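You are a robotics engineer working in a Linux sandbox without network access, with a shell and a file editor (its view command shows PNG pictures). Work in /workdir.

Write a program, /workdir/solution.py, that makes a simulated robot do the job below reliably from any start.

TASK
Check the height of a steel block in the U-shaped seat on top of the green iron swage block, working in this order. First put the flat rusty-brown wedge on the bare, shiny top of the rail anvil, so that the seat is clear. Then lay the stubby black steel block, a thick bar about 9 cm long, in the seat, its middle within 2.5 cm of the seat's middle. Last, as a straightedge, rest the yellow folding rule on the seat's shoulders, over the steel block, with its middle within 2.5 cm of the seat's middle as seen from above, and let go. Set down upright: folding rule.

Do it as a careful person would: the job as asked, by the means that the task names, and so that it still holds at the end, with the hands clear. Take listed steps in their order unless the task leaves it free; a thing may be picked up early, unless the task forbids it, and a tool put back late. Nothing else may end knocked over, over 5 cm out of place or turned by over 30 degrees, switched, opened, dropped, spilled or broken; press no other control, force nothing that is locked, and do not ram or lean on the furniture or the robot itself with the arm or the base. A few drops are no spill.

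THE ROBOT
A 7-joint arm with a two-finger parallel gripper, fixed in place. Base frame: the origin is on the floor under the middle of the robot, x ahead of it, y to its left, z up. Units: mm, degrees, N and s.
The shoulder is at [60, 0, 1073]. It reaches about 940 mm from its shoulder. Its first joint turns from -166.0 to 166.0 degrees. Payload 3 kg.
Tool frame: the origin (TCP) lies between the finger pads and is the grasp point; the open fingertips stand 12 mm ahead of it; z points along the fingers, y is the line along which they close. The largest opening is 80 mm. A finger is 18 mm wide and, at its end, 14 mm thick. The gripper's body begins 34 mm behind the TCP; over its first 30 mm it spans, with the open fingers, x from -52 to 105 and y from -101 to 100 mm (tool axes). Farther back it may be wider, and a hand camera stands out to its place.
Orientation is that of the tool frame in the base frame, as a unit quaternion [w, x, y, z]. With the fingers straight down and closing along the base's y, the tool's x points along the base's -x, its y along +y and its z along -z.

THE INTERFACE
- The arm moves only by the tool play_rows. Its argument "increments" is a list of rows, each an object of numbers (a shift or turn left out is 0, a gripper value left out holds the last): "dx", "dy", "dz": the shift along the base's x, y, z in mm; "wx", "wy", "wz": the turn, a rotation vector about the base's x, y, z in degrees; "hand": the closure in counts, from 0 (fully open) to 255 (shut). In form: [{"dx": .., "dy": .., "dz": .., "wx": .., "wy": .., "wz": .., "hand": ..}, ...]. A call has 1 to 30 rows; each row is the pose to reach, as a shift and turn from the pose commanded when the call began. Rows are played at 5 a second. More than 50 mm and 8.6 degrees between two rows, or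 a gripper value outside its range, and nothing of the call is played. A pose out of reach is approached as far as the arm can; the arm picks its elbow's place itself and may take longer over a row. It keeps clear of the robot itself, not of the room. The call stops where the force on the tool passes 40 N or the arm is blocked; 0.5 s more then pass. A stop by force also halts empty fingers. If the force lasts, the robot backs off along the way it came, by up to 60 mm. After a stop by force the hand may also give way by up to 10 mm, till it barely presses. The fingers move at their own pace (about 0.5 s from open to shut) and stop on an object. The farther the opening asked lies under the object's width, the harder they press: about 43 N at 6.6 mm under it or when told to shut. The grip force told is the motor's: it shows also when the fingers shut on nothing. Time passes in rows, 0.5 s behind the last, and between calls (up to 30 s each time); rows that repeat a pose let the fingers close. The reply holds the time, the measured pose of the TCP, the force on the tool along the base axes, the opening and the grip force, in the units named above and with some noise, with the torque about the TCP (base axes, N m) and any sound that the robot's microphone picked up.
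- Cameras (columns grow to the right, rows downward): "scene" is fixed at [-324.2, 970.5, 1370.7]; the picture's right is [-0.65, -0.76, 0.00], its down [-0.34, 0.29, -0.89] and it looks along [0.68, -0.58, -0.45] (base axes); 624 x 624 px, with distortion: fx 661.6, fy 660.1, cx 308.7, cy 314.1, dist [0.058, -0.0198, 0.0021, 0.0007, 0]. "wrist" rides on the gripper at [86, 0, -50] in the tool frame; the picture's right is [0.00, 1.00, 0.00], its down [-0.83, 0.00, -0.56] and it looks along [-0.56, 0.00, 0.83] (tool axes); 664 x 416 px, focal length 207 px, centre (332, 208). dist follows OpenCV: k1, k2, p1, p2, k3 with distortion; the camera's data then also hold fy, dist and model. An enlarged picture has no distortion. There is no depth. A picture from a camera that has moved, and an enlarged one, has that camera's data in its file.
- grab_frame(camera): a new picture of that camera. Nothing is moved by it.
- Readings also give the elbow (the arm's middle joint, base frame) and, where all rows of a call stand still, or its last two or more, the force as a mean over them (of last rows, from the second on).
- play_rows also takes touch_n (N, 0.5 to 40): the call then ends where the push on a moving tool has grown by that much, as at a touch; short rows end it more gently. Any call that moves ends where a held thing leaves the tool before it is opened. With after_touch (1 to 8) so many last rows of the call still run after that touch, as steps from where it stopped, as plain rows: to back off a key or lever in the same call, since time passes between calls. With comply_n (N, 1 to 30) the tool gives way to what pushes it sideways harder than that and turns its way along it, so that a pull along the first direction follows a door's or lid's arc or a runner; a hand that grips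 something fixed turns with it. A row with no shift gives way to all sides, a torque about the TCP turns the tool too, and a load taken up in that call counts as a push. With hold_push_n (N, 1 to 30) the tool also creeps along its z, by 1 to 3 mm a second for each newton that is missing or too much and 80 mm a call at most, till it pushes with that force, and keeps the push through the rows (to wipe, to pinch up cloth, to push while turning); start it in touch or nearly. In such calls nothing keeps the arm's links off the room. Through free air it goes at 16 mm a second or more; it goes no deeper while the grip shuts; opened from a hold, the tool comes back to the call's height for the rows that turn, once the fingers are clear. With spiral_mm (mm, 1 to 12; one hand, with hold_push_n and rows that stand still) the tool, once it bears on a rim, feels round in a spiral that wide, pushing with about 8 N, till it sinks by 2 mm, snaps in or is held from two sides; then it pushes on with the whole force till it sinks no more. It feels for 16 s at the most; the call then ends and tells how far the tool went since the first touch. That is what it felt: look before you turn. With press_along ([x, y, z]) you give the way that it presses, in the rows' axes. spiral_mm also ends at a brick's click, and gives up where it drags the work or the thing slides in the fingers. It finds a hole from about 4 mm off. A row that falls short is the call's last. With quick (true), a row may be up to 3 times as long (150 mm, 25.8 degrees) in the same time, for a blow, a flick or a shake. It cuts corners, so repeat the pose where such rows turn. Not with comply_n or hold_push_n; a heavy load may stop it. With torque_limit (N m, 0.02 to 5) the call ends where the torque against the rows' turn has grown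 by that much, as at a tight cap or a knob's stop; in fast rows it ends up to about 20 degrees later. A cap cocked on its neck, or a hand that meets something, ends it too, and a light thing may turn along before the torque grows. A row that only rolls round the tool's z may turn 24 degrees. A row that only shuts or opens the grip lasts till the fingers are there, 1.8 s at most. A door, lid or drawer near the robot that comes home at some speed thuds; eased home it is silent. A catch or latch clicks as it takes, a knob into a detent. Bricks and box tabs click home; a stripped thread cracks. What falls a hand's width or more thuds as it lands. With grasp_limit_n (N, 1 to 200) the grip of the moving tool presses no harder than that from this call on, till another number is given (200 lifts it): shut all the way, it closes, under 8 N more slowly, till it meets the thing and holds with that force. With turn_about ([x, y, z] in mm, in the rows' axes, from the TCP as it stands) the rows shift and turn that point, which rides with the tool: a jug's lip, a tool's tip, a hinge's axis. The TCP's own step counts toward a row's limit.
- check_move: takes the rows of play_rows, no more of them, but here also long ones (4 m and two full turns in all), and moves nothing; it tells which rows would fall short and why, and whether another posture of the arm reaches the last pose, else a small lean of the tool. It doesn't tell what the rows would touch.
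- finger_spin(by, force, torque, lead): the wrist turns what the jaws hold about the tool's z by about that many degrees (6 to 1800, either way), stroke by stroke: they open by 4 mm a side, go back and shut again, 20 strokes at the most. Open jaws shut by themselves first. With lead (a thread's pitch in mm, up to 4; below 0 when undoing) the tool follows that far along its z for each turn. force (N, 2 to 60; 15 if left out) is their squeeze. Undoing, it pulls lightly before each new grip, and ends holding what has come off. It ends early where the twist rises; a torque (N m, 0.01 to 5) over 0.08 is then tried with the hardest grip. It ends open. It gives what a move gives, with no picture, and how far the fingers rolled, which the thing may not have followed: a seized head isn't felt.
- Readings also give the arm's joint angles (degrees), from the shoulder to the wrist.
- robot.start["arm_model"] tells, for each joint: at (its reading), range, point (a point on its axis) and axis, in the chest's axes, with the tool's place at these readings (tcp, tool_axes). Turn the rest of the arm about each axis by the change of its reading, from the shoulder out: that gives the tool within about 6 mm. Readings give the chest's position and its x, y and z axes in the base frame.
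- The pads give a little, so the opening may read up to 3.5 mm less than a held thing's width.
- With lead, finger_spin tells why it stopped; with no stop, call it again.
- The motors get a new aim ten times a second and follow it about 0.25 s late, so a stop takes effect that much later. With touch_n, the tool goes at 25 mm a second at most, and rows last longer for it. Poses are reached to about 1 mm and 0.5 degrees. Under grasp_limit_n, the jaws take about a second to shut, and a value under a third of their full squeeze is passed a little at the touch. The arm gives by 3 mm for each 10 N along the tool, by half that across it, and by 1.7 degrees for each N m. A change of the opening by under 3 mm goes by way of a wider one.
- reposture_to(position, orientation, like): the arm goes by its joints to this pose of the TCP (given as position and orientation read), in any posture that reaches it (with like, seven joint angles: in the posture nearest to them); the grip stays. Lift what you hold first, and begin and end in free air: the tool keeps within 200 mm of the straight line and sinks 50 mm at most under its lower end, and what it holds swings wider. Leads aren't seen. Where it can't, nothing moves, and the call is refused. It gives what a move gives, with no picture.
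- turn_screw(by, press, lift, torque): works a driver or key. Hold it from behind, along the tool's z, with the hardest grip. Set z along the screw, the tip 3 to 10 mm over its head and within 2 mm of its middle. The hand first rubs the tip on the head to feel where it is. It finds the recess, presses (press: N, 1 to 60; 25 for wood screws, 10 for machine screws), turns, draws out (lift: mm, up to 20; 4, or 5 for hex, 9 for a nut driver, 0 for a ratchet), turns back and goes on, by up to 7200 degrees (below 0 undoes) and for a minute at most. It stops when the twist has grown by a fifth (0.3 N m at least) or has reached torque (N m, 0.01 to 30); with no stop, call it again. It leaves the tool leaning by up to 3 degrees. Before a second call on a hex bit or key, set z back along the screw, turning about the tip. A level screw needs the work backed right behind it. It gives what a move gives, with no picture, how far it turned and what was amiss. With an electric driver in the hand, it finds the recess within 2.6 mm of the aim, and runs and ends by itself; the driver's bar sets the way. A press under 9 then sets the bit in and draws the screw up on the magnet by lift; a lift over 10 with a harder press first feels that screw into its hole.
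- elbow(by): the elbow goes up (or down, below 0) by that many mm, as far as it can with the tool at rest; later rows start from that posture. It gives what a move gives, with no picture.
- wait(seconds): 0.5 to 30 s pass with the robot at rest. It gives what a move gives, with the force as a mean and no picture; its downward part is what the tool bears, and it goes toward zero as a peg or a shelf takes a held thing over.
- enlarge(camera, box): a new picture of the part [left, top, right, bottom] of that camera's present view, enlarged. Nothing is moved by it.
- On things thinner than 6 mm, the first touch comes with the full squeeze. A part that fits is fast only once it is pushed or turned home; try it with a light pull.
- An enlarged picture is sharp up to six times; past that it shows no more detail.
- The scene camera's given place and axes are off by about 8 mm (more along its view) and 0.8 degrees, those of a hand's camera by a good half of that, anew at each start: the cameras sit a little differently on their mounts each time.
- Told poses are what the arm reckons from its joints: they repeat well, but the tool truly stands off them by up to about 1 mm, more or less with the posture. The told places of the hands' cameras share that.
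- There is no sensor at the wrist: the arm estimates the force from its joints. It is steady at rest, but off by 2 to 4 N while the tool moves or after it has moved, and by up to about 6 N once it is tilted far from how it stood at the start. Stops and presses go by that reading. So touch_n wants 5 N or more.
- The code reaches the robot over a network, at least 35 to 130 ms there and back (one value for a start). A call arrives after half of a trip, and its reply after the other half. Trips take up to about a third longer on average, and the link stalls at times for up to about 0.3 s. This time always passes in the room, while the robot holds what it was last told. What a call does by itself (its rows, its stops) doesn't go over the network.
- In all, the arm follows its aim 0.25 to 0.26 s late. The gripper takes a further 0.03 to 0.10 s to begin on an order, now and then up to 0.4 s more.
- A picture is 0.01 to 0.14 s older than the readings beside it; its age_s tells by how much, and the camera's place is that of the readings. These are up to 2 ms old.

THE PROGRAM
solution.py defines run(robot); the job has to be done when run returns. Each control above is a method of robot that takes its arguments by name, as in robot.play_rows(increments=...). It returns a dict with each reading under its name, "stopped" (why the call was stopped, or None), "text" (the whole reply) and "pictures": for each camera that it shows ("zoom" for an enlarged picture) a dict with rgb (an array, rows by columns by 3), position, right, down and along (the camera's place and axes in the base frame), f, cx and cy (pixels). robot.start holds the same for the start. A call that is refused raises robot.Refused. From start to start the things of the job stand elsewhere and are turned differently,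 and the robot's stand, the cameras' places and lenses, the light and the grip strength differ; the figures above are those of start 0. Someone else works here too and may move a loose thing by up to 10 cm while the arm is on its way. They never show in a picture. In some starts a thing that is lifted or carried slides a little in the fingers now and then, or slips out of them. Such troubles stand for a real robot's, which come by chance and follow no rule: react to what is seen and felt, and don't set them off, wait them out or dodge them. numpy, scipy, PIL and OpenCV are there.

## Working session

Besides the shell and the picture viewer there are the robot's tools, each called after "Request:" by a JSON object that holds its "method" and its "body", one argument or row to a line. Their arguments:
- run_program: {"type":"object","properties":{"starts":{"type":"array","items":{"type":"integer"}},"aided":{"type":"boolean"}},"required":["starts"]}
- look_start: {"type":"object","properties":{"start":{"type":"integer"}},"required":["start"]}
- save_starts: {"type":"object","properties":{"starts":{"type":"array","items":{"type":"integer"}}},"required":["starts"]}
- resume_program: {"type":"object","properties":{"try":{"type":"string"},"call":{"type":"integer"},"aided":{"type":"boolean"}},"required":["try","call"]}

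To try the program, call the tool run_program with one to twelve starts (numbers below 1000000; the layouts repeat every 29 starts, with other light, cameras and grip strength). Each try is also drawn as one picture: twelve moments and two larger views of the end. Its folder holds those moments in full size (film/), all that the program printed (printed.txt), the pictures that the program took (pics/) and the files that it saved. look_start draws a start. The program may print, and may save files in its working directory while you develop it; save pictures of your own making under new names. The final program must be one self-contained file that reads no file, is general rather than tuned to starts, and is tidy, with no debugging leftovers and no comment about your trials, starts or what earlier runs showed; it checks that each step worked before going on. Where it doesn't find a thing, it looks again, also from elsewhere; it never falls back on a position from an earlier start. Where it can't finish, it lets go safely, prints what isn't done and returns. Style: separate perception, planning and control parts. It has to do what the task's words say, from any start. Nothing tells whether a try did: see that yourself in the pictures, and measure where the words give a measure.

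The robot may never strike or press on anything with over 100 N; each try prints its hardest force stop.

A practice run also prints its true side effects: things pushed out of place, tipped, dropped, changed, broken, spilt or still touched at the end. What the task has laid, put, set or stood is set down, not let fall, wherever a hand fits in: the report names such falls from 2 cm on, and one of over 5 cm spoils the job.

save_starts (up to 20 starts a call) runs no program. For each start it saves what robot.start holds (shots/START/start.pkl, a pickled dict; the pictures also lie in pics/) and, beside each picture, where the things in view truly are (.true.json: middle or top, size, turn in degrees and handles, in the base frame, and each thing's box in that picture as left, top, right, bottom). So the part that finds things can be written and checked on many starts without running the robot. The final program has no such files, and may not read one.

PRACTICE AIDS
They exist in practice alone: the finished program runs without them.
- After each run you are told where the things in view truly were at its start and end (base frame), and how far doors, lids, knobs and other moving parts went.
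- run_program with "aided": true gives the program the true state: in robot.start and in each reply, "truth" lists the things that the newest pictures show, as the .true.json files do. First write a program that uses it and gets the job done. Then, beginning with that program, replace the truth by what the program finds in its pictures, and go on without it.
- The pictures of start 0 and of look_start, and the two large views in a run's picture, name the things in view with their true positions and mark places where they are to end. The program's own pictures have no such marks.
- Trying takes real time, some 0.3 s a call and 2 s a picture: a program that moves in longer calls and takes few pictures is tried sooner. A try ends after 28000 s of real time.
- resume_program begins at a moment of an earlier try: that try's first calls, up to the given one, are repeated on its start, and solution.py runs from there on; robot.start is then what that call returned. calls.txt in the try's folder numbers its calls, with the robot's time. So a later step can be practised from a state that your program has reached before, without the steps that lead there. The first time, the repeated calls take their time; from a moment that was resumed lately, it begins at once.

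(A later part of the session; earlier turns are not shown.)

Request:
{"method": "run_program", "body": {
  "starts": [3001,3004,3006,3009,3011,3014,3017,3019,3022,3024,3026,3028]
}}

```text
start 3001: the program ran to its end; ended at 351 s after 220 calls; force stops 0; side effects: none; picture: runs/042_start3001/film.png
truly, at the start (base frame, mm): rusty wedge middle [585.0, 195.0, 1019.0], turned 90.0 degrees; anvil face top [736.0, 354.0, 845.0], turned 47.0 degrees; stubby steel bar middle [770.0, 46.0, 718.0], turned 90.0 degrees; swage groove top [585.0, 194.0, 985.0], turned 47.0 degrees; folding rule middle [770.0, -300.0, 722.0], turned 90.0 degrees; swage block middle [570.0, 179.0, 931.0], turned 47.0 degrees
truly, at the end (base frame, mm): rusty wedge middle [735.0, 351.0, 849.0], turned 47.0 degrees; anvil face top [736.0, 354.0, 845.0], turned 47.0 degrees; stubby steel bar middle [594.0, 186.0, 997.0], turned 137.0 degrees; swage groove top [585.0, 194.0, 985.0], turned 47.0 degrees; folding rule middle [582.0, 191.0, 1032.0], turned 47.0 degrees; swage block middle [570.0, 179.0, 930.0], turned 47.0 degrees
truly, parts that move: chain link turns from 0 (shut) to 80 (open) degrees: 2 at the start, 2 to 2 on the way, 2 at the end; chain link turns from 0 (shut) to 80 (open) degrees: -6.9 at the start, -6.9 to -6.9 on the way, -6.9 at the end; chain link turns from 0 (shut) to 80 (open) degrees: 5.3 at the start, 5.3 to 5.3 on the way, 5.3 at the end; chain link turns from 0 (shut) to 80 (open) degrees: 0 at the start, 0 to 0 on the way, 0 at the end; chain link turns from 0 (shut) to 80 (open) degrees: -3.7 at the start, -3.7 to -3.7 on the way, -3.7 at the end; chain link turns from 0 (shut) to 80 (open) degrees: -1 at the start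, -1 to -1 on the way, -1 at the end; chain link turns from 0 (shut) to 80 (open) degrees: 2 at the start, 2 to 2 on the way, 2 at the end; chain link turns from 0 (shut) to 80 (open) degrees: -5 at the start, -5 to -5 on the way, -5 at the end
The steel block: it no longer lies where it was seen.
Done.

start 3004: the program ran to its end; ended at 354 s after 211 calls; force stops 0; side effects: none; picture: runs/042_start3004/film.png
truly, at the start (base frame, mm): rusty wedge middle [311.0, 445.0, 1019.0], turned 135.0 degrees; anvil face top [306.0, 665.0, 845.0], turned 92.0 degrees; stubby steel bar middle [547.0, 471.0, 718.0], turned 135.0 degrees; swage groove top [311.0, 445.0, 985.0], turned 92.0 degrees; folding rule middle [792.0, 226.0, 722.0], turned 135.0 degrees; swage block middle [312.0, 424.0, 931.0], turned 92.0 degrees
truly, at the end (base frame, mm): rusty wedge middle [304.0, 661.0, 849.0], turned 91.0 degrees; anvil face top [306.0, 665.0, 845.0], turned 92.0 degrees; stubby steel bar middle [320.0, 445.0, 997.0], turned -178.0 degrees; swage groove top [311.0, 445.0, 985.0], turned 92.0 degrees; folding rule middle [312.0, 440.0, 1032.0], turned 91.0 degrees; swage block middle [312.0, 424.0, 930.0], turned 92.0 degrees
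truly, parts that move: chain link turns from 0 (shut) to 80 (open) degrees: 0 at the start, 0 to 0 on the way, 0 at the end; chain link turns from 0 (shut) to 80 (open) degrees: -3.7 at the start, -3.7 to -3.7 on the way, -3.7 at the end; chain link turns from 0 (shut) to 80 (open) degrees: 2 at the start, 2 to 2 on the way, 2 at the end; chain link turns from 0 (shut) to 80 (open) degrees: -6.9 at the start, -6.9 to -6.9 on the way, -6.9 at the end; chain link turns from 0 (shut) to 80 (open) degrees: 5.3 at the start, 5.3 to 5.3 on the way, 5.3 at the end; chain link turns from 0 (shut) to 80 (open) degrees: -1 at the start, -1 to -1 on the way, -1 at the end; chain link turns from 0 (shut) to 80 (open) degrees: 2 at the start, 2 to 2 on the way, 2 at the end; chain link turns from 0 (shut) to 80 (open) degrees: -5 at the start, -5 to -5 on the way, -5 at the end
The steel block: it slipped out of the fingers.
Done.

start 3006: the program ran to its end; ended at 417 s after 244 calls; force stops 0; side effects: none; picture: runs/042_start3006/film.png
truly, at the start (base frame, mm): rusty wedge middle [382.0, 445.0, 1019.0], turned 135.0 degrees; anvil face top [376.0, 665.0, 845.0], turned 92.0 degrees; stubby steel bar middle [618.0, 471.0, 718.0], turned 135.0 degrees; swage groove top [382.0, 445.0, 985.0], turned 92.0 degrees; folding rule middle [863.0, 226.0, 722.0], turned 135.0 degrees; swage block middle [383.0, 424.0, 931.0], turned 92.0 degrees
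truly, at the end (base frame, mm): rusty wedge middle [375.0, 664.0, 849.0], turned 92.0 degrees; anvil face top [376.0, 665.0, 845.0], turned 92.0 degrees; stubby steel bar middle [396.0, 445.0, 997.0], turned -178.0 degrees; swage groove top [382.0, 445.0, 985.0], turned 92.0 degrees; folding rule middle [382.0, 440.0, 1032.0], turned 92.0 degrees; swage block middle [383.0, 424.0, 930.0], turned 92.0 degrees
truly, parts that move: chain link turns from 0 (shut) to 80 (open) degrees: 2 at the start, 2 to 2 on the way, 2 at the end; chain link turns from 0 (shut) to 80 (open) degrees: -6.9 at the start, -6.9 to -6.9 on the way, -6.9 at the end; chain link turns from 0 (shut) to 80 (open) degrees: 5.3 at the start, 5.3 to 5.3 on the way, 5.3 at the end; chain link turns from 0 (shut) to 80 (open) degrees: -1 at the start, -1 to -1 on the way, -1 at the end; chain link turns from 0 (shut) to 80 (open) degrees: 2 at the start, 2 to 2 on the way, 2 at the end; chain link turns from 0 (shut) to 80 (open) degrees: 0 at the start, 0 to 0 on the way, 0 at the end; chain link turns from 0 (shut) to 80 (open) degrees: -3.7 at the start, -3.7 to -3.7 on the way, -3.7 at the end; chain link turns from 0 (shut) to 80 (open) degrees: 2 at the start, 2 to 2 on the way, 2 at the end
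The steel block: it no longer lies where it was seen.
The steel block: it slipped out of the fingers.
Done.

start 3009: the program ran to its end; ended at 287 s after 166 calls; force stops 0; side effects: none; picture: runs/042_start3009/film.png
truly, at the start (base frame, mm): rusty wedge middle [485.0, 45.0, 1019.0], turned 90.0 degrees; anvil face top [636.0, 204.0, 845.0], turned 47.0 degrees; stubby steel bar middle [670.0, -104.0, 718.0], turned 90.0 degrees; swage groove top [485.0, 45.0, 985.0], turned 47.0 degrees; folding rule middle [670.0, -450.0, 722.0], turned 90.0 degrees; swage block middle [470.0, 29.0, 931.0], turned 47.0 degrees; chain link middle [472.0, -84.0, 733.0], turned to 1.7 degrees (shut 0.0, open 80.0); chain link middle [497.0, -63.0, 728.0], turned to 2.5 degrees (shut 0.0, open 80.0); chain link middle [523.0, -44.0, 725.0], turned to -5.0 degrees (shut 0.0, open 80.0); chain link middle [443.0, -100.0, 738.0], turned to -1.0 degrees (shut 0.0, open 80.0); chain link middle [545.0, -25.0, 724.0], turned to 2.0 degrees (shut 0.0, open 80.0); chain link middle [567.0, -6.0, 724.0], turned to -0.8 degrees (shut 0.0, open 80.0); chain link middle [385.0, -107.0, 752.0], turned to 2.0 degrees (shut 0.0, open 80.0); chain link middle [411.0, -111.0, 742.0], turned to 5.3 degrees (shut 0.0, open 80.0)
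truly, at the end (base frame, mm): rusty wedge middle [634.0, 205.0, 849.0], turned -133.0 degrees; anvil face top [636.0, 204.0, 845.0], turned 47.0 degrees; stubby steel bar middle [494.0, 36.0, 997.0], turned 137.0 degrees; folding rule middle [482.0, 42.0, 1032.0], turned 47.0 degrees; swage block middle [470.0, 29.0, 930.0], turned 47.0 degrees
truly, parts that move: chain link turns from 0 (shut) to 80 (open) degrees: 1.7 at the start, 1.7 to 1.7 on the way, 1.7 at the end; chain link turns from 0 (shut) to 80 (open) degrees: 2.5 at the start, 2.5 to 2.5 on the way, 2.5 at the end; chain link turns from 0 (shut) to 80 (open) degrees: -5 at the start, -5 to -5 on the way, -5 at the end; chain link turns from 0 (shut) to 80 (open) degrees: -1 at the start, -1 to -1 on the way, -1 at the end; chain link turns from 0 (shut) to 80 (open) degrees: 2 at the start, 2 to 2 on the way, 2 at the end; chain link turns from 0 (shut) to 80 (open) degrees: -0.8 at the start, -0.8 to -0.8 on the way, -0.8 at the end; chain link turns from 0 (shut) to 80 (open) degrees: 2 at the start, 2 to 2 on the way, 2 at the end; chain link turns from 0 (shut) to 80 (open) degrees: 5.3 at the start, 5.3 to 5.3 on the way, 5.3 at the end
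Done.

start 3011: the program ran to its end; ended at 281 s after 178 calls; force stops 0; side effects: none; picture: runs/042_start3011/film.png
truly, at the start (base frame, mm): rusty wedge middle [240.0, 516.0, 1019.0], turned 135.0 degrees; anvil face top [235.0, 735.0, 845.0], turned 92.0 degrees; stubby steel bar middle [477.0, 542.0, 718.0], turned 135.0 degrees; swage groove top [241.0, 515.0, 985.0], turned 92.0 degrees; folding rule middle [721.0, 297.0, 722.0], turned 135.0 degrees; swage block middle [241.0, 494.0, 931.0], turned 92.0 degrees
truly, at the end (base frame, mm): rusty wedge middle [232.0, 734.0, 849.0], turned 92.0 degrees; anvil face top [235.0, 735.0, 845.0], turned 92.0 degrees; stubby steel bar middle [251.0, 516.0, 997.0], turned -178.0 degrees; swage groove top [241.0, 515.0, 985.0], turned 92.0 degrees; folding rule middle [240.0, 510.0, 1032.0], turned 92.0 degrees; swage block middle [241.0, 494.0, 930.0], turned 92.0 degrees
truly, parts that move: chain link turns from 0 (shut) to 80 (open) degrees: 2 at the start, 2 to 2 on the way, 2 at the end; chain link turns from 0 (shut) to 80 (open) degrees: 2 at the start, 2 to 2 on the way, 2 at the end; chain link turns from 0 (shut) to 80 (open) degrees: -1 at the start, -1 to -1 on the way, -1 at the end; chain link turns from 0 (shut) to 80 (open) degrees: 5.3 at the start, 5.3 to 5.3 on the way, 5.3 at the end; chain link turns from 0 (shut) to 80 (open) degrees: 2 at the start, 2 to 2 on the way, 2 at the end; chain link turns from 0 (shut) to 80 (open) degrees: -5 at the start, -5 to -5 on the way, -5 at the end; chain link turns from 0 (shut) to 80 (open) degrees: -0.8 at the start, -0.8 to -0.8 on the way, -0.8 at the end; chain link turns from 0 (shut) to 80 (open) degrees: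 2.5 at the start, 2.5 to 2.5 on the way, 2.5 at the end
Done.

start 3014: the program ran to its end; ended at 143 s after 115 calls; force stops 0; side effects: rusty wedge was dropped, not set down; picture: runs/042_start3014/film.png
truly, at the start (base frame, mm): rusty wedge middle [311.0, 516.0, 1019.0], turned 135.0 degrees; anvil face top [306.0, 735.0, 845.0], turned 92.0 degrees; stubby steel bar middle [547.0, 542.0, 718.0], turned 135.0 degrees; swage groove top [311.0, 515.0, 985.0], turned 92.0 degrees; folding rule middle [792.0, 297.0, 722.0], turned 135.0 degrees; swage block middle [312.0, 494.0, 931.0], turned 92.0 degrees
truly, at the end (base frame, mm): rusty wedge middle [405.0, 732.0, 719.0], turned 86.0 degrees; anvil face top [306.0, 735.0, 845.0], turned 92.0 degrees; stubby steel bar middle [547.0, 542.0, 718.0], turned 135.0 degrees; swage groove top [311.0, 515.0, 985.0], turned 92.0 degrees; folding rule middle [792.0, 297.0, 722.0], turned 135.0 degrees; swage block middle [312.0, 494.0, 931.0], turned 92.0 degrees
truly, parts that move: chain link turns from 0 (shut) to 80 (open) degrees: 2 at the start, 2 to 2 on the way, 2 at the end; chain link turns from 0 (shut) to 80 (open) degrees: 0 at the start, 0 to 0 on the way, 0 at the end; chain link turns from 0 (shut) to 80 (open) degrees: -3.7 at the start, -3.7 to -3.7 on the way, -3.7 at the end; chain link turns from 0 (shut) to 80 (open) degrees: 2 at the start, 2 to 2 on the way, 2 at the end; chain link turns from 0 (shut) to 80 (open) degrees: -6.9 at the start, -6.9 to -6.9 on the way, -6.9 at the end; chain link turns from 0 (shut) to 80 (open) degrees: 5.3 at the start, 5.3 to 5.3 on the way, 5.3 at the end; chain link turns from 0 (shut) to 80 (open) degrees: -1 at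 the start, -1 to -1 on the way, -1 at the end; chain link turns from 0 (shut) to 80 (open) degrees: 2 at the start, 2 to 2 on the way, 2 at the end
The wedge: it slipped out of the fingers.
Stopped: the hand can't get at it.
Not done: put the wedge on the rail anvil; lay the steel block in the seat; rest the folding rule upright on the seat's shoulders.

start 3017: the program ran to its end; ended at 316 s after 185 calls; force stops 0; side effects: none; picture: runs/042_start3017/film.png
truly, at the start (base frame, mm): rusty wedge middle [240.0, 516.0, 1019.0], turned 135.0 degrees; anvil face top [235.0, 735.0, 845.0], turned 92.0 degrees; stubby steel bar middle [477.0, 542.0, 718.0], turned 135.0 degrees; swage groove top [241.0, 515.0, 985.0], turned 92.0 degrees; folding rule middle [721.0, 297.0, 722.0], turned 135.0 degrees; swage block middle [241.0, 494.0, 931.0], turned 92.0 degrees
truly, at the end (base frame, mm): rusty wedge middle [233.0, 734.0, 849.0], turned 92.0 degrees; anvil face top [235.0, 735.0, 845.0], turned 92.0 degrees; stubby steel bar middle [250.0, 516.0, 997.0], turned -178.0 degrees; swage groove top [241.0, 515.0, 985.0], turned 92.0 degrees; folding rule middle [241.0, 510.0, 1032.0], turned 92.0 degrees; swage block middle [241.0, 494.0, 930.0], turned 92.0 degrees
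truly, parts that move: chain link turns from 0 (shut) to 80 (open) degrees: 2 at the start, 2 to 2 on the way, 2 at the end; chain link turns from 0 (shut) to 80 (open) degrees: -6.9 at the start, -6.9 to -6.9 on the way, -6.9 at the end; chain link turns from 0 (shut) to 80 (open) degrees: 5.3 at the start, 5.3 to 5.3 on the way, 5.3 at the end; chain link turns from 0 (shut) to 80 (open) degrees: -1 at the start, -1 to -1 on the way, -1 at the end; chain link turns from 0 (shut) to 80 (open) degrees: 1.7 at the start, 1.7 to 1.7 on the way, 1.7 at the end; chain link turns from 0 (shut) to 80 (open) degrees: 2.5 at the start, 2.5 to 2.5 on the way, 2.5 at the end; chain link turns from 0 (shut) to 80 (open) degrees: -5 at the start, -5 to -5 on the way, -5 at the end; chain link turns from 0 (shut) to 80 (open) degrees: 2 at the start, 2 to 2 on the way, 2 at the end
The steel block: it no longer lies where it was seen.
Done.

start 3019: the program ran to its end; ended at 389 s after 237 calls; force stops 0; side effects: none; picture: runs/042_start3019/film.png
truly, at the start (base frame, mm): rusty wedge middle [410.0, -346.0, 1019.0], turned 45.0 degrees; anvil face top [629.0, -341.0, 845.0], turned 2.0 degrees; stubby steel bar middle [436.0, -583.0, 718.0], turned 45.0 degrees; swage groove top [409.0, -347.0, 985.0], turned 2.0 degrees; folding rule middle [191.0, -827.0, 722.0], turned 45.0 degrees; swage block middle [388.0, -347.0, 931.0], turned 2.0 degrees; chain link middle [232.0, -384.0, 752.0], turned to 2.0 degrees (shut 0.0, open 80.0); chain link middle [222.0, -393.0, 746.0], turned to -6.9 degrees (shut 0.0, open 80.0)
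truly, at the end (base frame, mm): rusty wedge middle [627.0, -338.0, 849.0], turned 0.0 degrees; anvil face top [629.0, -341.0, 845.0], turned 2.0 degrees; stubby steel bar middle [410.0, -360.0, 997.0], turned 92.0 degrees; swage groove top [409.0, -347.0, 985.0], turned 2.0 degrees; folding rule middle [412.0, -352.0, 1032.0], turned 0.0 degrees; swage block middle [388.0, -347.0, 930.0], turned 2.0 degrees; chain link middle [489.0, -445.0, 724.0], turned to 0.0 degrees (shut 0.0, open 80.0)
truly, parts that move: chain link turns from 0 (shut) to 80 (open) degrees: 2 at the start, 2 to 2 on the way, 2 at the end; chain link turns from 0 (shut) to 80 (open) degrees: -6.9 at the start, -6.9 to -6.9 on the way, -6.9 at the end; chain link turns from 0 (shut) to 80 (open) degrees: 2 at the start, 0 to 2 on the way, 0 at the end; chain link turns from 0 (shut) to 80 (open) degrees: 2 at the start, 2 to 2 on the way, 2 at the end; chain link turns from 0 (shut) to 80 (open) degrees: -5 at the start, -5 to -5 on the way, -5 at the end; chain link turns from 0 (shut) to 80 (open) degrees: 2.5 at the start, 2.5 to 2.5 on the way, 2.5 at the end; chain link turns from 0 (shut) to 80 (open) degrees: -0.8 at the start, -0.8 to -0.8 on the way, -0.8 at the end; chain link turns from 0 (shut) to 80 (open) degrees: 1.7 at the start, 1.7 to 1.7 on the way, 1.7 at the end
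The folding rule: it slipped out of the fingers.
Done.

start 3022: the program ran to its end; ended at 355 s after 225 calls; force stops 0; side effects: none; picture: runs/042_start3022/film.png
truly, at the start (base frame, mm): rusty wedge middle [240.0, 516.0, 1019.0], turned 135.0 degrees; anvil face top [235.0, 735.0, 845.0], turned 92.0 degrees; stubby steel bar middle [477.0, 542.0, 718.0], turned 135.0 degrees; swage groove top [241.0, 515.0, 985.0], turned 92.0 degrees; folding rule middle [721.0, 297.0, 722.0], turned 135.0 degrees; swage block middle [241.0, 494.0, 931.0], turned 92.0 degrees
truly, at the end (base frame, mm): rusty wedge middle [232.0, 732.0, 849.0], turned 90.0 degrees; anvil face top [235.0, 735.0, 845.0], turned 92.0 degrees; stubby steel bar middle [249.0, 516.0, 997.0], turned -178.0 degrees; swage groove top [241.0, 515.0, 985.0], turned 92.0 degrees; folding rule middle [241.0, 511.0, 1032.0], turned 92.0 degrees; swage block middle [241.0, 494.0, 930.0], turned 92.0 degrees
truly, parts that move: chain link turns from 0 (shut) to 80 (open) degrees: 2 at the start, 2 to 2 on the way, 2 at the end; chain link turns from 0 (shut) to 80 (open) degrees: 1.7 at the start, 1.7 to 1.7 on the way, 1.7 at the end; chain link turns from 0 (shut) to 80 (open) degrees: -1 at the start, -1 to -1 on the way, -1 at the end; chain link turns from 0 (shut) to 80 (open) degrees: 0 at the start, 0 to 0 on the way, 0 at the end; chain link turns from 0 (shut) to 80 (open) degrees: 5.3 at the start, 5.3 to 5.3 on the way, 5.3 at the end; chain link turns from 0 (shut) to 80 (open) degrees: -5 at the start, -5 to -5 on the way, -5 at the end; chain link turns from 0 (shut) to 80 (open) degrees: -0.8 at the start, -0.8 to -0.8 on the way, -0.8 at the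 end; chain link turns from 0 (shut) to 80 (open) degrees: 2.5 at the start, 2.5 to 2.5 on the way, 2.5 at the end
The steel block: it slipped out of the fingers.
Done.

start 3024: the program ran to its end; ended at 280 s after 165 calls; force stops 0; side effects: none; picture: runs/042_start3024/film.png
truly, at the start (base frame, mm): rusty wedge middle [382.0, 374.0, 1019.0], turned 135.0 degrees; anvil face top [376.0, 594.0, 845.0], turned 92.0 degrees; stubby steel bar middle [618.0, 400.0, 718.0], turned 135.0 degrees; swage groove top [382.0, 374.0, 985.0], turned 92.0 degrees; folding rule middle [863.0, 156.0, 722.0], turned 135.0 degrees; swage block middle [383.0, 353.0, 931.0], turned 92.0 degrees
truly, at the end (base frame, mm): rusty wedge middle [373.0, 592.0, 849.0], turned 92.0 degrees; anvil face top [376.0, 594.0, 845.0], turned 92.0 degrees; stubby steel bar middle [395.0, 374.0, 997.0], turned -178.0 degrees; swage groove top [382.0, 374.0, 985.0], turned 92.0 degrees; folding rule middle [382.0, 369.0, 1032.0], turned 92.0 degrees; swage block middle [383.0, 353.0, 930.0], turned 92.0 degrees
truly, parts that move: chain link turns from 0 (shut) to 80 (open) degrees: 2 at the start, 2 to 2 on the way, 2 at the end; chain link turns from 0 (shut) to 80 (open) degrees: -6.9 at the start, -6.9 to -6.9 on the way, -6.9 at the end; chain link turns from 0 (shut) to 80 (open) degrees: 5.3 at the start, 5.3 to 5.3 on the way, 5.3 at the end; chain link turns from 0 (shut) to 80 (open) degrees: 2 at the start, 0 to 2 on the way, 0 at the end; chain link turns from 0 (shut) to 80 (open) degrees: -1 at the start, -1 to -1 on the way, -1 at the end; chain link turns from 0 (shut) to 80 (open) degrees: 0 at the start, 0 to 0 on the way, 0 at the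 end; chain link turns from 0 (shut) to 80 (open) degrees: -3.7 at the start, -3.7 to -3.7 on the way, -3.7 at the end; chain link turns from 0 (shut) to 80 (open) degrees: 2 at the start, 2 to 2 on the way, 2 at the end
Done.

start 3026: the program ran to its end; ended at 488 s after 326 calls; force stops 0; side effects: none; picture: runs/042_start3026/film.png
truly, at the start (base frame, mm): rusty wedge middle [480.0, -205.0, 1019.0], turned 45.0 degrees; anvil face top [700.0, -199.0, 845.0], turned 2.0 degrees; stubby steel bar middle [506.0, -441.0, 718.0], turned 45.0 degrees; swage groove top [480.0, -205.0, 985.0], turned 2.0 degrees; folding rule middle [262.0, -686.0, 722.0], turned 45.0 degrees; swage block middle [459.0, -206.0, 931.0], turned 2.0 degrees
truly, at the end (base frame, mm): rusty wedge middle [698.0, -197.0, 849.0], turned 1.0 degrees; anvil face top [700.0, -199.0, 845.0], turned 2.0 degrees; stubby steel bar middle [481.0, -219.0, 997.0], turned 92.0 degrees; swage groove top [480.0, -205.0, 985.0], turned 2.0 degrees; folding rule middle [475.0, -206.0, 1032.0], turned 2.0 degrees; swage block middle [459.0, -206.0, 930.0], turned 2.0 degrees
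truly, parts that move: chain link turns from 0 (shut) to 80 (open) degrees: 0 at the start, 0 to 0 on the way, 0 at the end; chain link turns from 0 (shut) to 80 (open) degrees: -3.7 at the start, -3.7 to -3.7 on the way, -3.7 at the end; chain link turns from 0 (shut) to 80 (open) degrees: 2 at the start, 2 to 2 on the way, 2 at the end; chain link turns from 0 (shut) to 80 (open) degrees: -6.9 at the start, -6.9 to -6.9 on the way, -6.9 at the end; chain link turns from 0 (shut) to 80 (open) degrees: 5.3 at the start, 5.3 to 5.3 on the way, 5.3 at the end; chain link turns from 0 (shut) to 80 (open) degrees: 2 at the start, 2 to 2 on the way, 2 at the end; chain link turns from 0 (shut) to 80 (open) degrees: -5 at the start, -5 to -5 on the way, -5 at the end; chain link turns from 0 (shut) to 80 (open) degrees: -0.8 at the start, -0.8 to -0.8 on the way, -0.8 at the end
The folding rule: it slipped out of the fingers.
The folding rule: it slipped out of the fingers.
Done.

start 3028: the program ran to its end; ended at 288 s after 165 calls; force stops 0; side effects: none; picture: runs/042_start3028/film.png
truly, at the start (base frame, mm): rusty wedge middle [485.0, 45.0, 1019.0], turned 90.0 degrees; anvil face top [636.0, 204.0, 845.0], turned 47.0 degrees; stubby steel bar middle [670.0, -104.0, 718.0], turned 90.0 degrees; swage groove top [485.0, 45.0, 985.0], turned 47.0 degrees; folding rule middle [670.0, -450.0, 722.0], turned 90.0 degrees; swage block middle [470.0, 29.0, 931.0], turned 47.0 degrees
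truly, at the end (base frame, mm): rusty wedge middle [631.0, 204.0, 849.0], turned 47.0 degrees; anvil face top [636.0, 204.0, 845.0], turned 47.0 degrees; stubby steel bar middle [494.0, 36.0, 997.0], turned 137.0 degrees; swage groove top [485.0, 45.0, 985.0], turned 47.0 degrees; folding rule middle [479.0, 42.0, 1032.0], turned 47.0 degrees; swage block middle [470.0, 29.0, 930.0], turned 47.0 degrees
truly, parts that move: chain link turns from 0 (shut) to 80 (open) degrees: 0 at the start, 0 to 0 on the way, 0 at the end; chain link turns from 0 (shut) to 80 (open) degrees: -3.7 at the start, -3.7 to -3.7 on the way, -3.7 at the end; chain link turns from 0 (shut) to 80 (open) degrees: 2 at the start, 2 to 2 on the way, 2 at the end; chain link turns from 0 (shut) to 80 (open) degrees: 2 at the start, 2 to 2 on the way, 2 at the end; chain link turns from 0 (shut) to 80 (open) degrees: -1 at the start, -1 to -1 on the way, -1 at the end; chain link turns from 0 (shut) to 80 (open) degrees: 5.3 at the start, 5.3 to 5.3 on the way, 5.3 at the end; chain link turns from 0 (shut) to 80 (open) degrees: -6.9 at the start, -6.9 to -6.9 on the way, -6.9 at the end; chain link turns from 0 (shut) to 80 (open) degrees: 1.7 at the start, 1.7 to 1.7 on the way, 1.7 at the end
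Done.
```

View /workdir/runs/042_start3014/film.png

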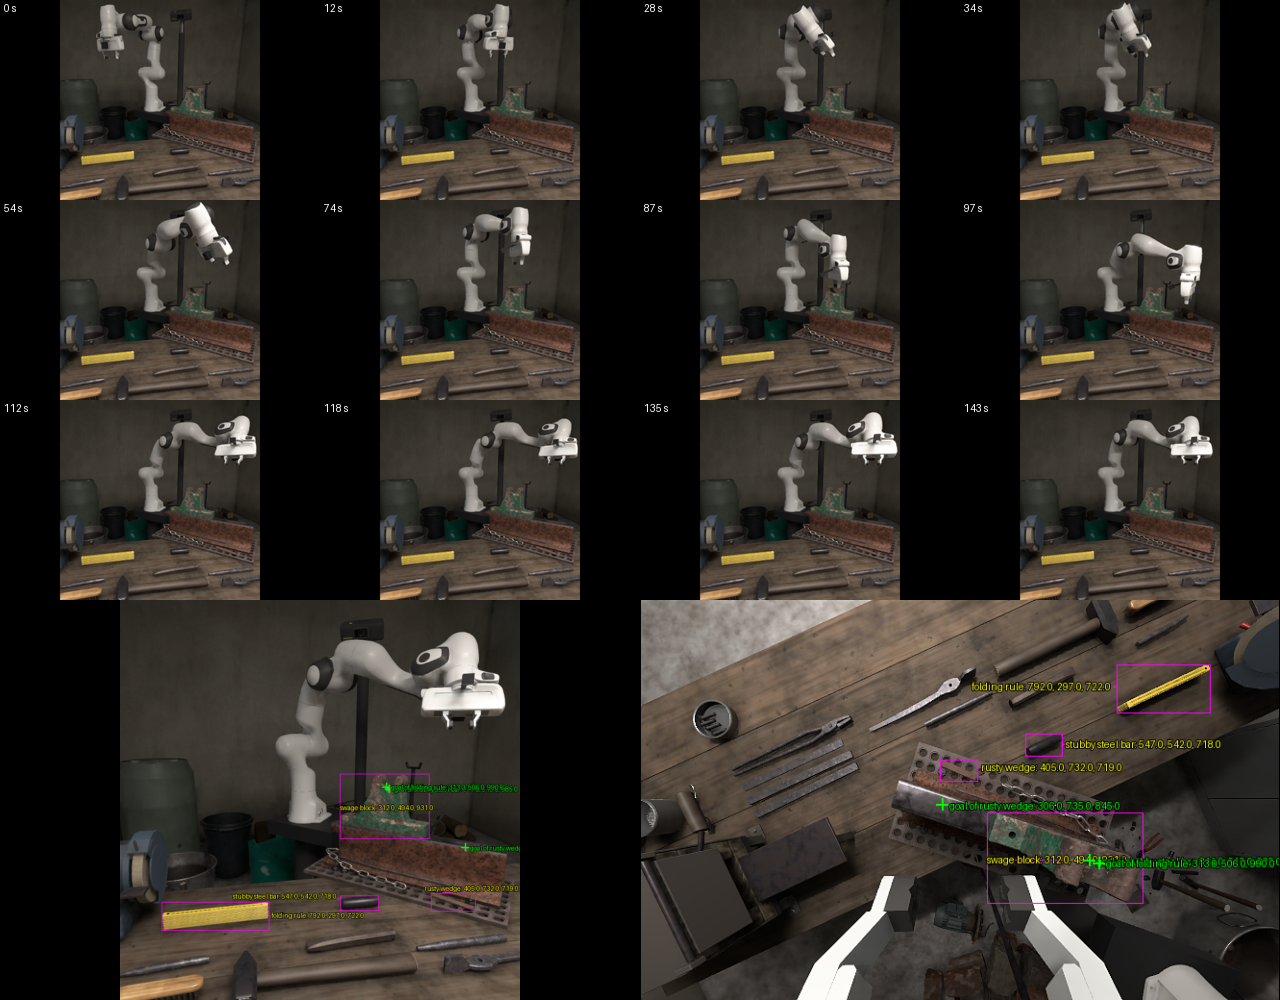

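```bash
cd /workdir && cat dev/plan_lib.py && echo ---- && cat dev/mc.py && echo ---- && cat dev/z_plate.py && echo ---- && sed -n 60,116p runs/042_start3014/calls.txt | awk '{printf "%s:%s:%s ", $1,$2,substr($4,1,3)}'
```

```text
exec(open('/workdir/dev/lib.py').read())
import json
def setup(n):
    st=pickle.load(open(f'/workdir/shots/{n}/start.pkl','rb'))
    T={}
    for c in ('scene','wrist'):
        j=json.load(open(f'/workdir/shots/{n}/pics/000_{c}.true.json'))
        for t in (j['things'] if isinstance(j,dict) else j): T[t['name']]=t
    seat=np.array(T['swage groove']['top']); anvil=np.array(T['anvil face']['top'])
    w=Workplace(Block(Pose(seat,level_axes(anvil-seat)))); w.anvil=anvil; w.bench=705.; w.bench_side=-1
    axes = Rotation.from_quat(np.roll(st["orientation"], -1)).as_matrix()
    mount=Pose(np.array(st['position']),axes).inverse()@View.of(st['pictures']['wrist']).eye
    p=Planner(st,mount); p.work_at(w); p.travel_height=w.top+145
    return st,T,w,p
----
exec(open('/workdir/dev/plan_lib.py').read())
def first(p,pose,picks):
    for grip,posture in picks:
        tool=grip.tool(pose); hover=tool.shifted(-70*tool.axes[:,2])
        ps=p.track(posture,straight(tool,hover,35))
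        if ps is not None and p.gate(hover,ps[-1],p.travel_height): return grip,posture
_routes=Planner.routes
def plan(n,th,pose,w,p,st,verbose=True):
    t=time.time(); goals=w.goals(th,pose); g=first(p,pose,p.pickings(th,pose,goals,np.array(st['joint angles']),[]))
    if not g:
        if verbose: print(n,th.name[:5],'NONE')
        return
    grip,q=g; start=grip.tool(pose); t1=time.time()
    way=p.carrying(grip,start,q,goals); way=way and way[1:]
    s=''
    if way:
        P=np.array([w.block.pose.to_inner(x.position) for x in [start]+way[0]]); d=unit(np.diff(P,axis=0)+1e-9); k=[0]+[i+1 for i in range(len(d)-1) if d[i]@d[i+1]<0.995]+[len(P)-1]
        s=' '.join(str(P[i].round().astype(int)).replace('  ',' ') for i in k)+' rows %d'%len(P)
    if verbose: print(n,th.name[:5],grip.held.position.round(1),'lean',int(np.degrees(np.arcsin(abs(grip.held.axes[2,0])))+.5),'skew',grip.held.step_to(grip.lying)[3:].round(),int(grip.opening),'%.1f+%.1fs'%(t1-t,time.time()-t1),s or 'SWING')
    return grip,way
if __name__=='__main__' and sys.argv[1:]:
  for n in map(int,sys.argv[1:]):
    st,T,w,p=setup(n)
    for th,k in ((WEDGE,'rusty wedge'),(BAR,'stubby steel bar'),(RULE,'folding rule')): plan(n,th,tpose(T[k]),w,p,st)
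----

# ---- dev overlay: let things fall on the plate beside the rail, to practise drawing them clear
_carry2=Hand.carry
def _c2(h,goals):
    w=h.planner.workplace; a=h.arm; grip=h.grip
    if grip.thing is getattr(h,'due',None) and len(goals)>1:
        h.due=None; tool=_carry2(h,goals); off=tool.position-(tool@grip.held).position
        at=lambda *p: Pose(w.block.pose.to_outer(p)+off,tool.axes)
        if grip.thing is WEDGE:
            p=(RNG.uniform(90,190),RNG.uniform(-80,-50),-60); h.move(at(218,0,-60)); h.move(at(*p))
        else:
            p=(RNG.uniform(-10,30),RNG.uniform(-110,-55),70); h.move(at(0,0,70)); h.move(at(*p))
        a.set_opening(50); h.grip=None
        LOGP('FALL',np.round(p))
        raise Slip(at(*p).position)
    return _carry2(h,goals)
Hand.carry=_c2
def _jr(j):
    global RNG
    RNG=np.random.default_rng(int(SPY.start['pictures']['wrist']['rgb'].sum()))
    j.explore(); j.explore=lambda:None; steps=j.steps; j.ATTEMPTS=7
    j.steps=steps[:1]; j.hand.due=WEDGE
    try: _jrun(j); LOGP('RECOVERED')
    except Trouble as e: LOGP('LOST',e)
    j.steps=steps[1:2]; _jrun(j)
    j.steps=steps[1:]; j.hand.due=RULE
    _jrun(j); LOGP('RECOVERED')
_jrun=Job.run
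Job.run=_jr
----
60:75.5:pla 61:76.7:pla 62:80.1:pla 63:80.2:enl 64:82.8:pla 65:87.2:pla 66:88.3:pla 67:90.5:pla 68:92.2:pla 69:96.1:pla 70:97.5:pla 71:99.6:pla 72:102.2:rep 73:103.5:pla 74:103.6:enl 75:105.4:pla 76:105.5:enl 77:107.0:pla 78:107.1:enl 79:108.7:pla 80:108.7:enl 81:111.8:rep 82:113.1:pla 83:113.1:enl 84:114.8:pla 85:114.9:enl 86:116.7:pla 87:116.7:enl 88:118.5:pla 89:118.6:enl 90:123.5:rep 91:124.9:pla 92:124.9:enl 93:125.0:enl 94:126.8:pla 95:126.8:enl 96:126.9:enl 97:128.8:pla 98:128.8:enl 99:128.9:enl 100:130.7:pla 101:130.7:enl 102:130.8:enl 103:135.2:rep 104:136.6:pla 105:136.7:enl 106:136.8:enl 107:138.6:pla 108:138.6:enl 109:138.7:enl 110:140.5:pla 111:140.6:enl 112:140.7:enl 113:142.4:pla 114:142.5:enl 115:142.6:enl 
```

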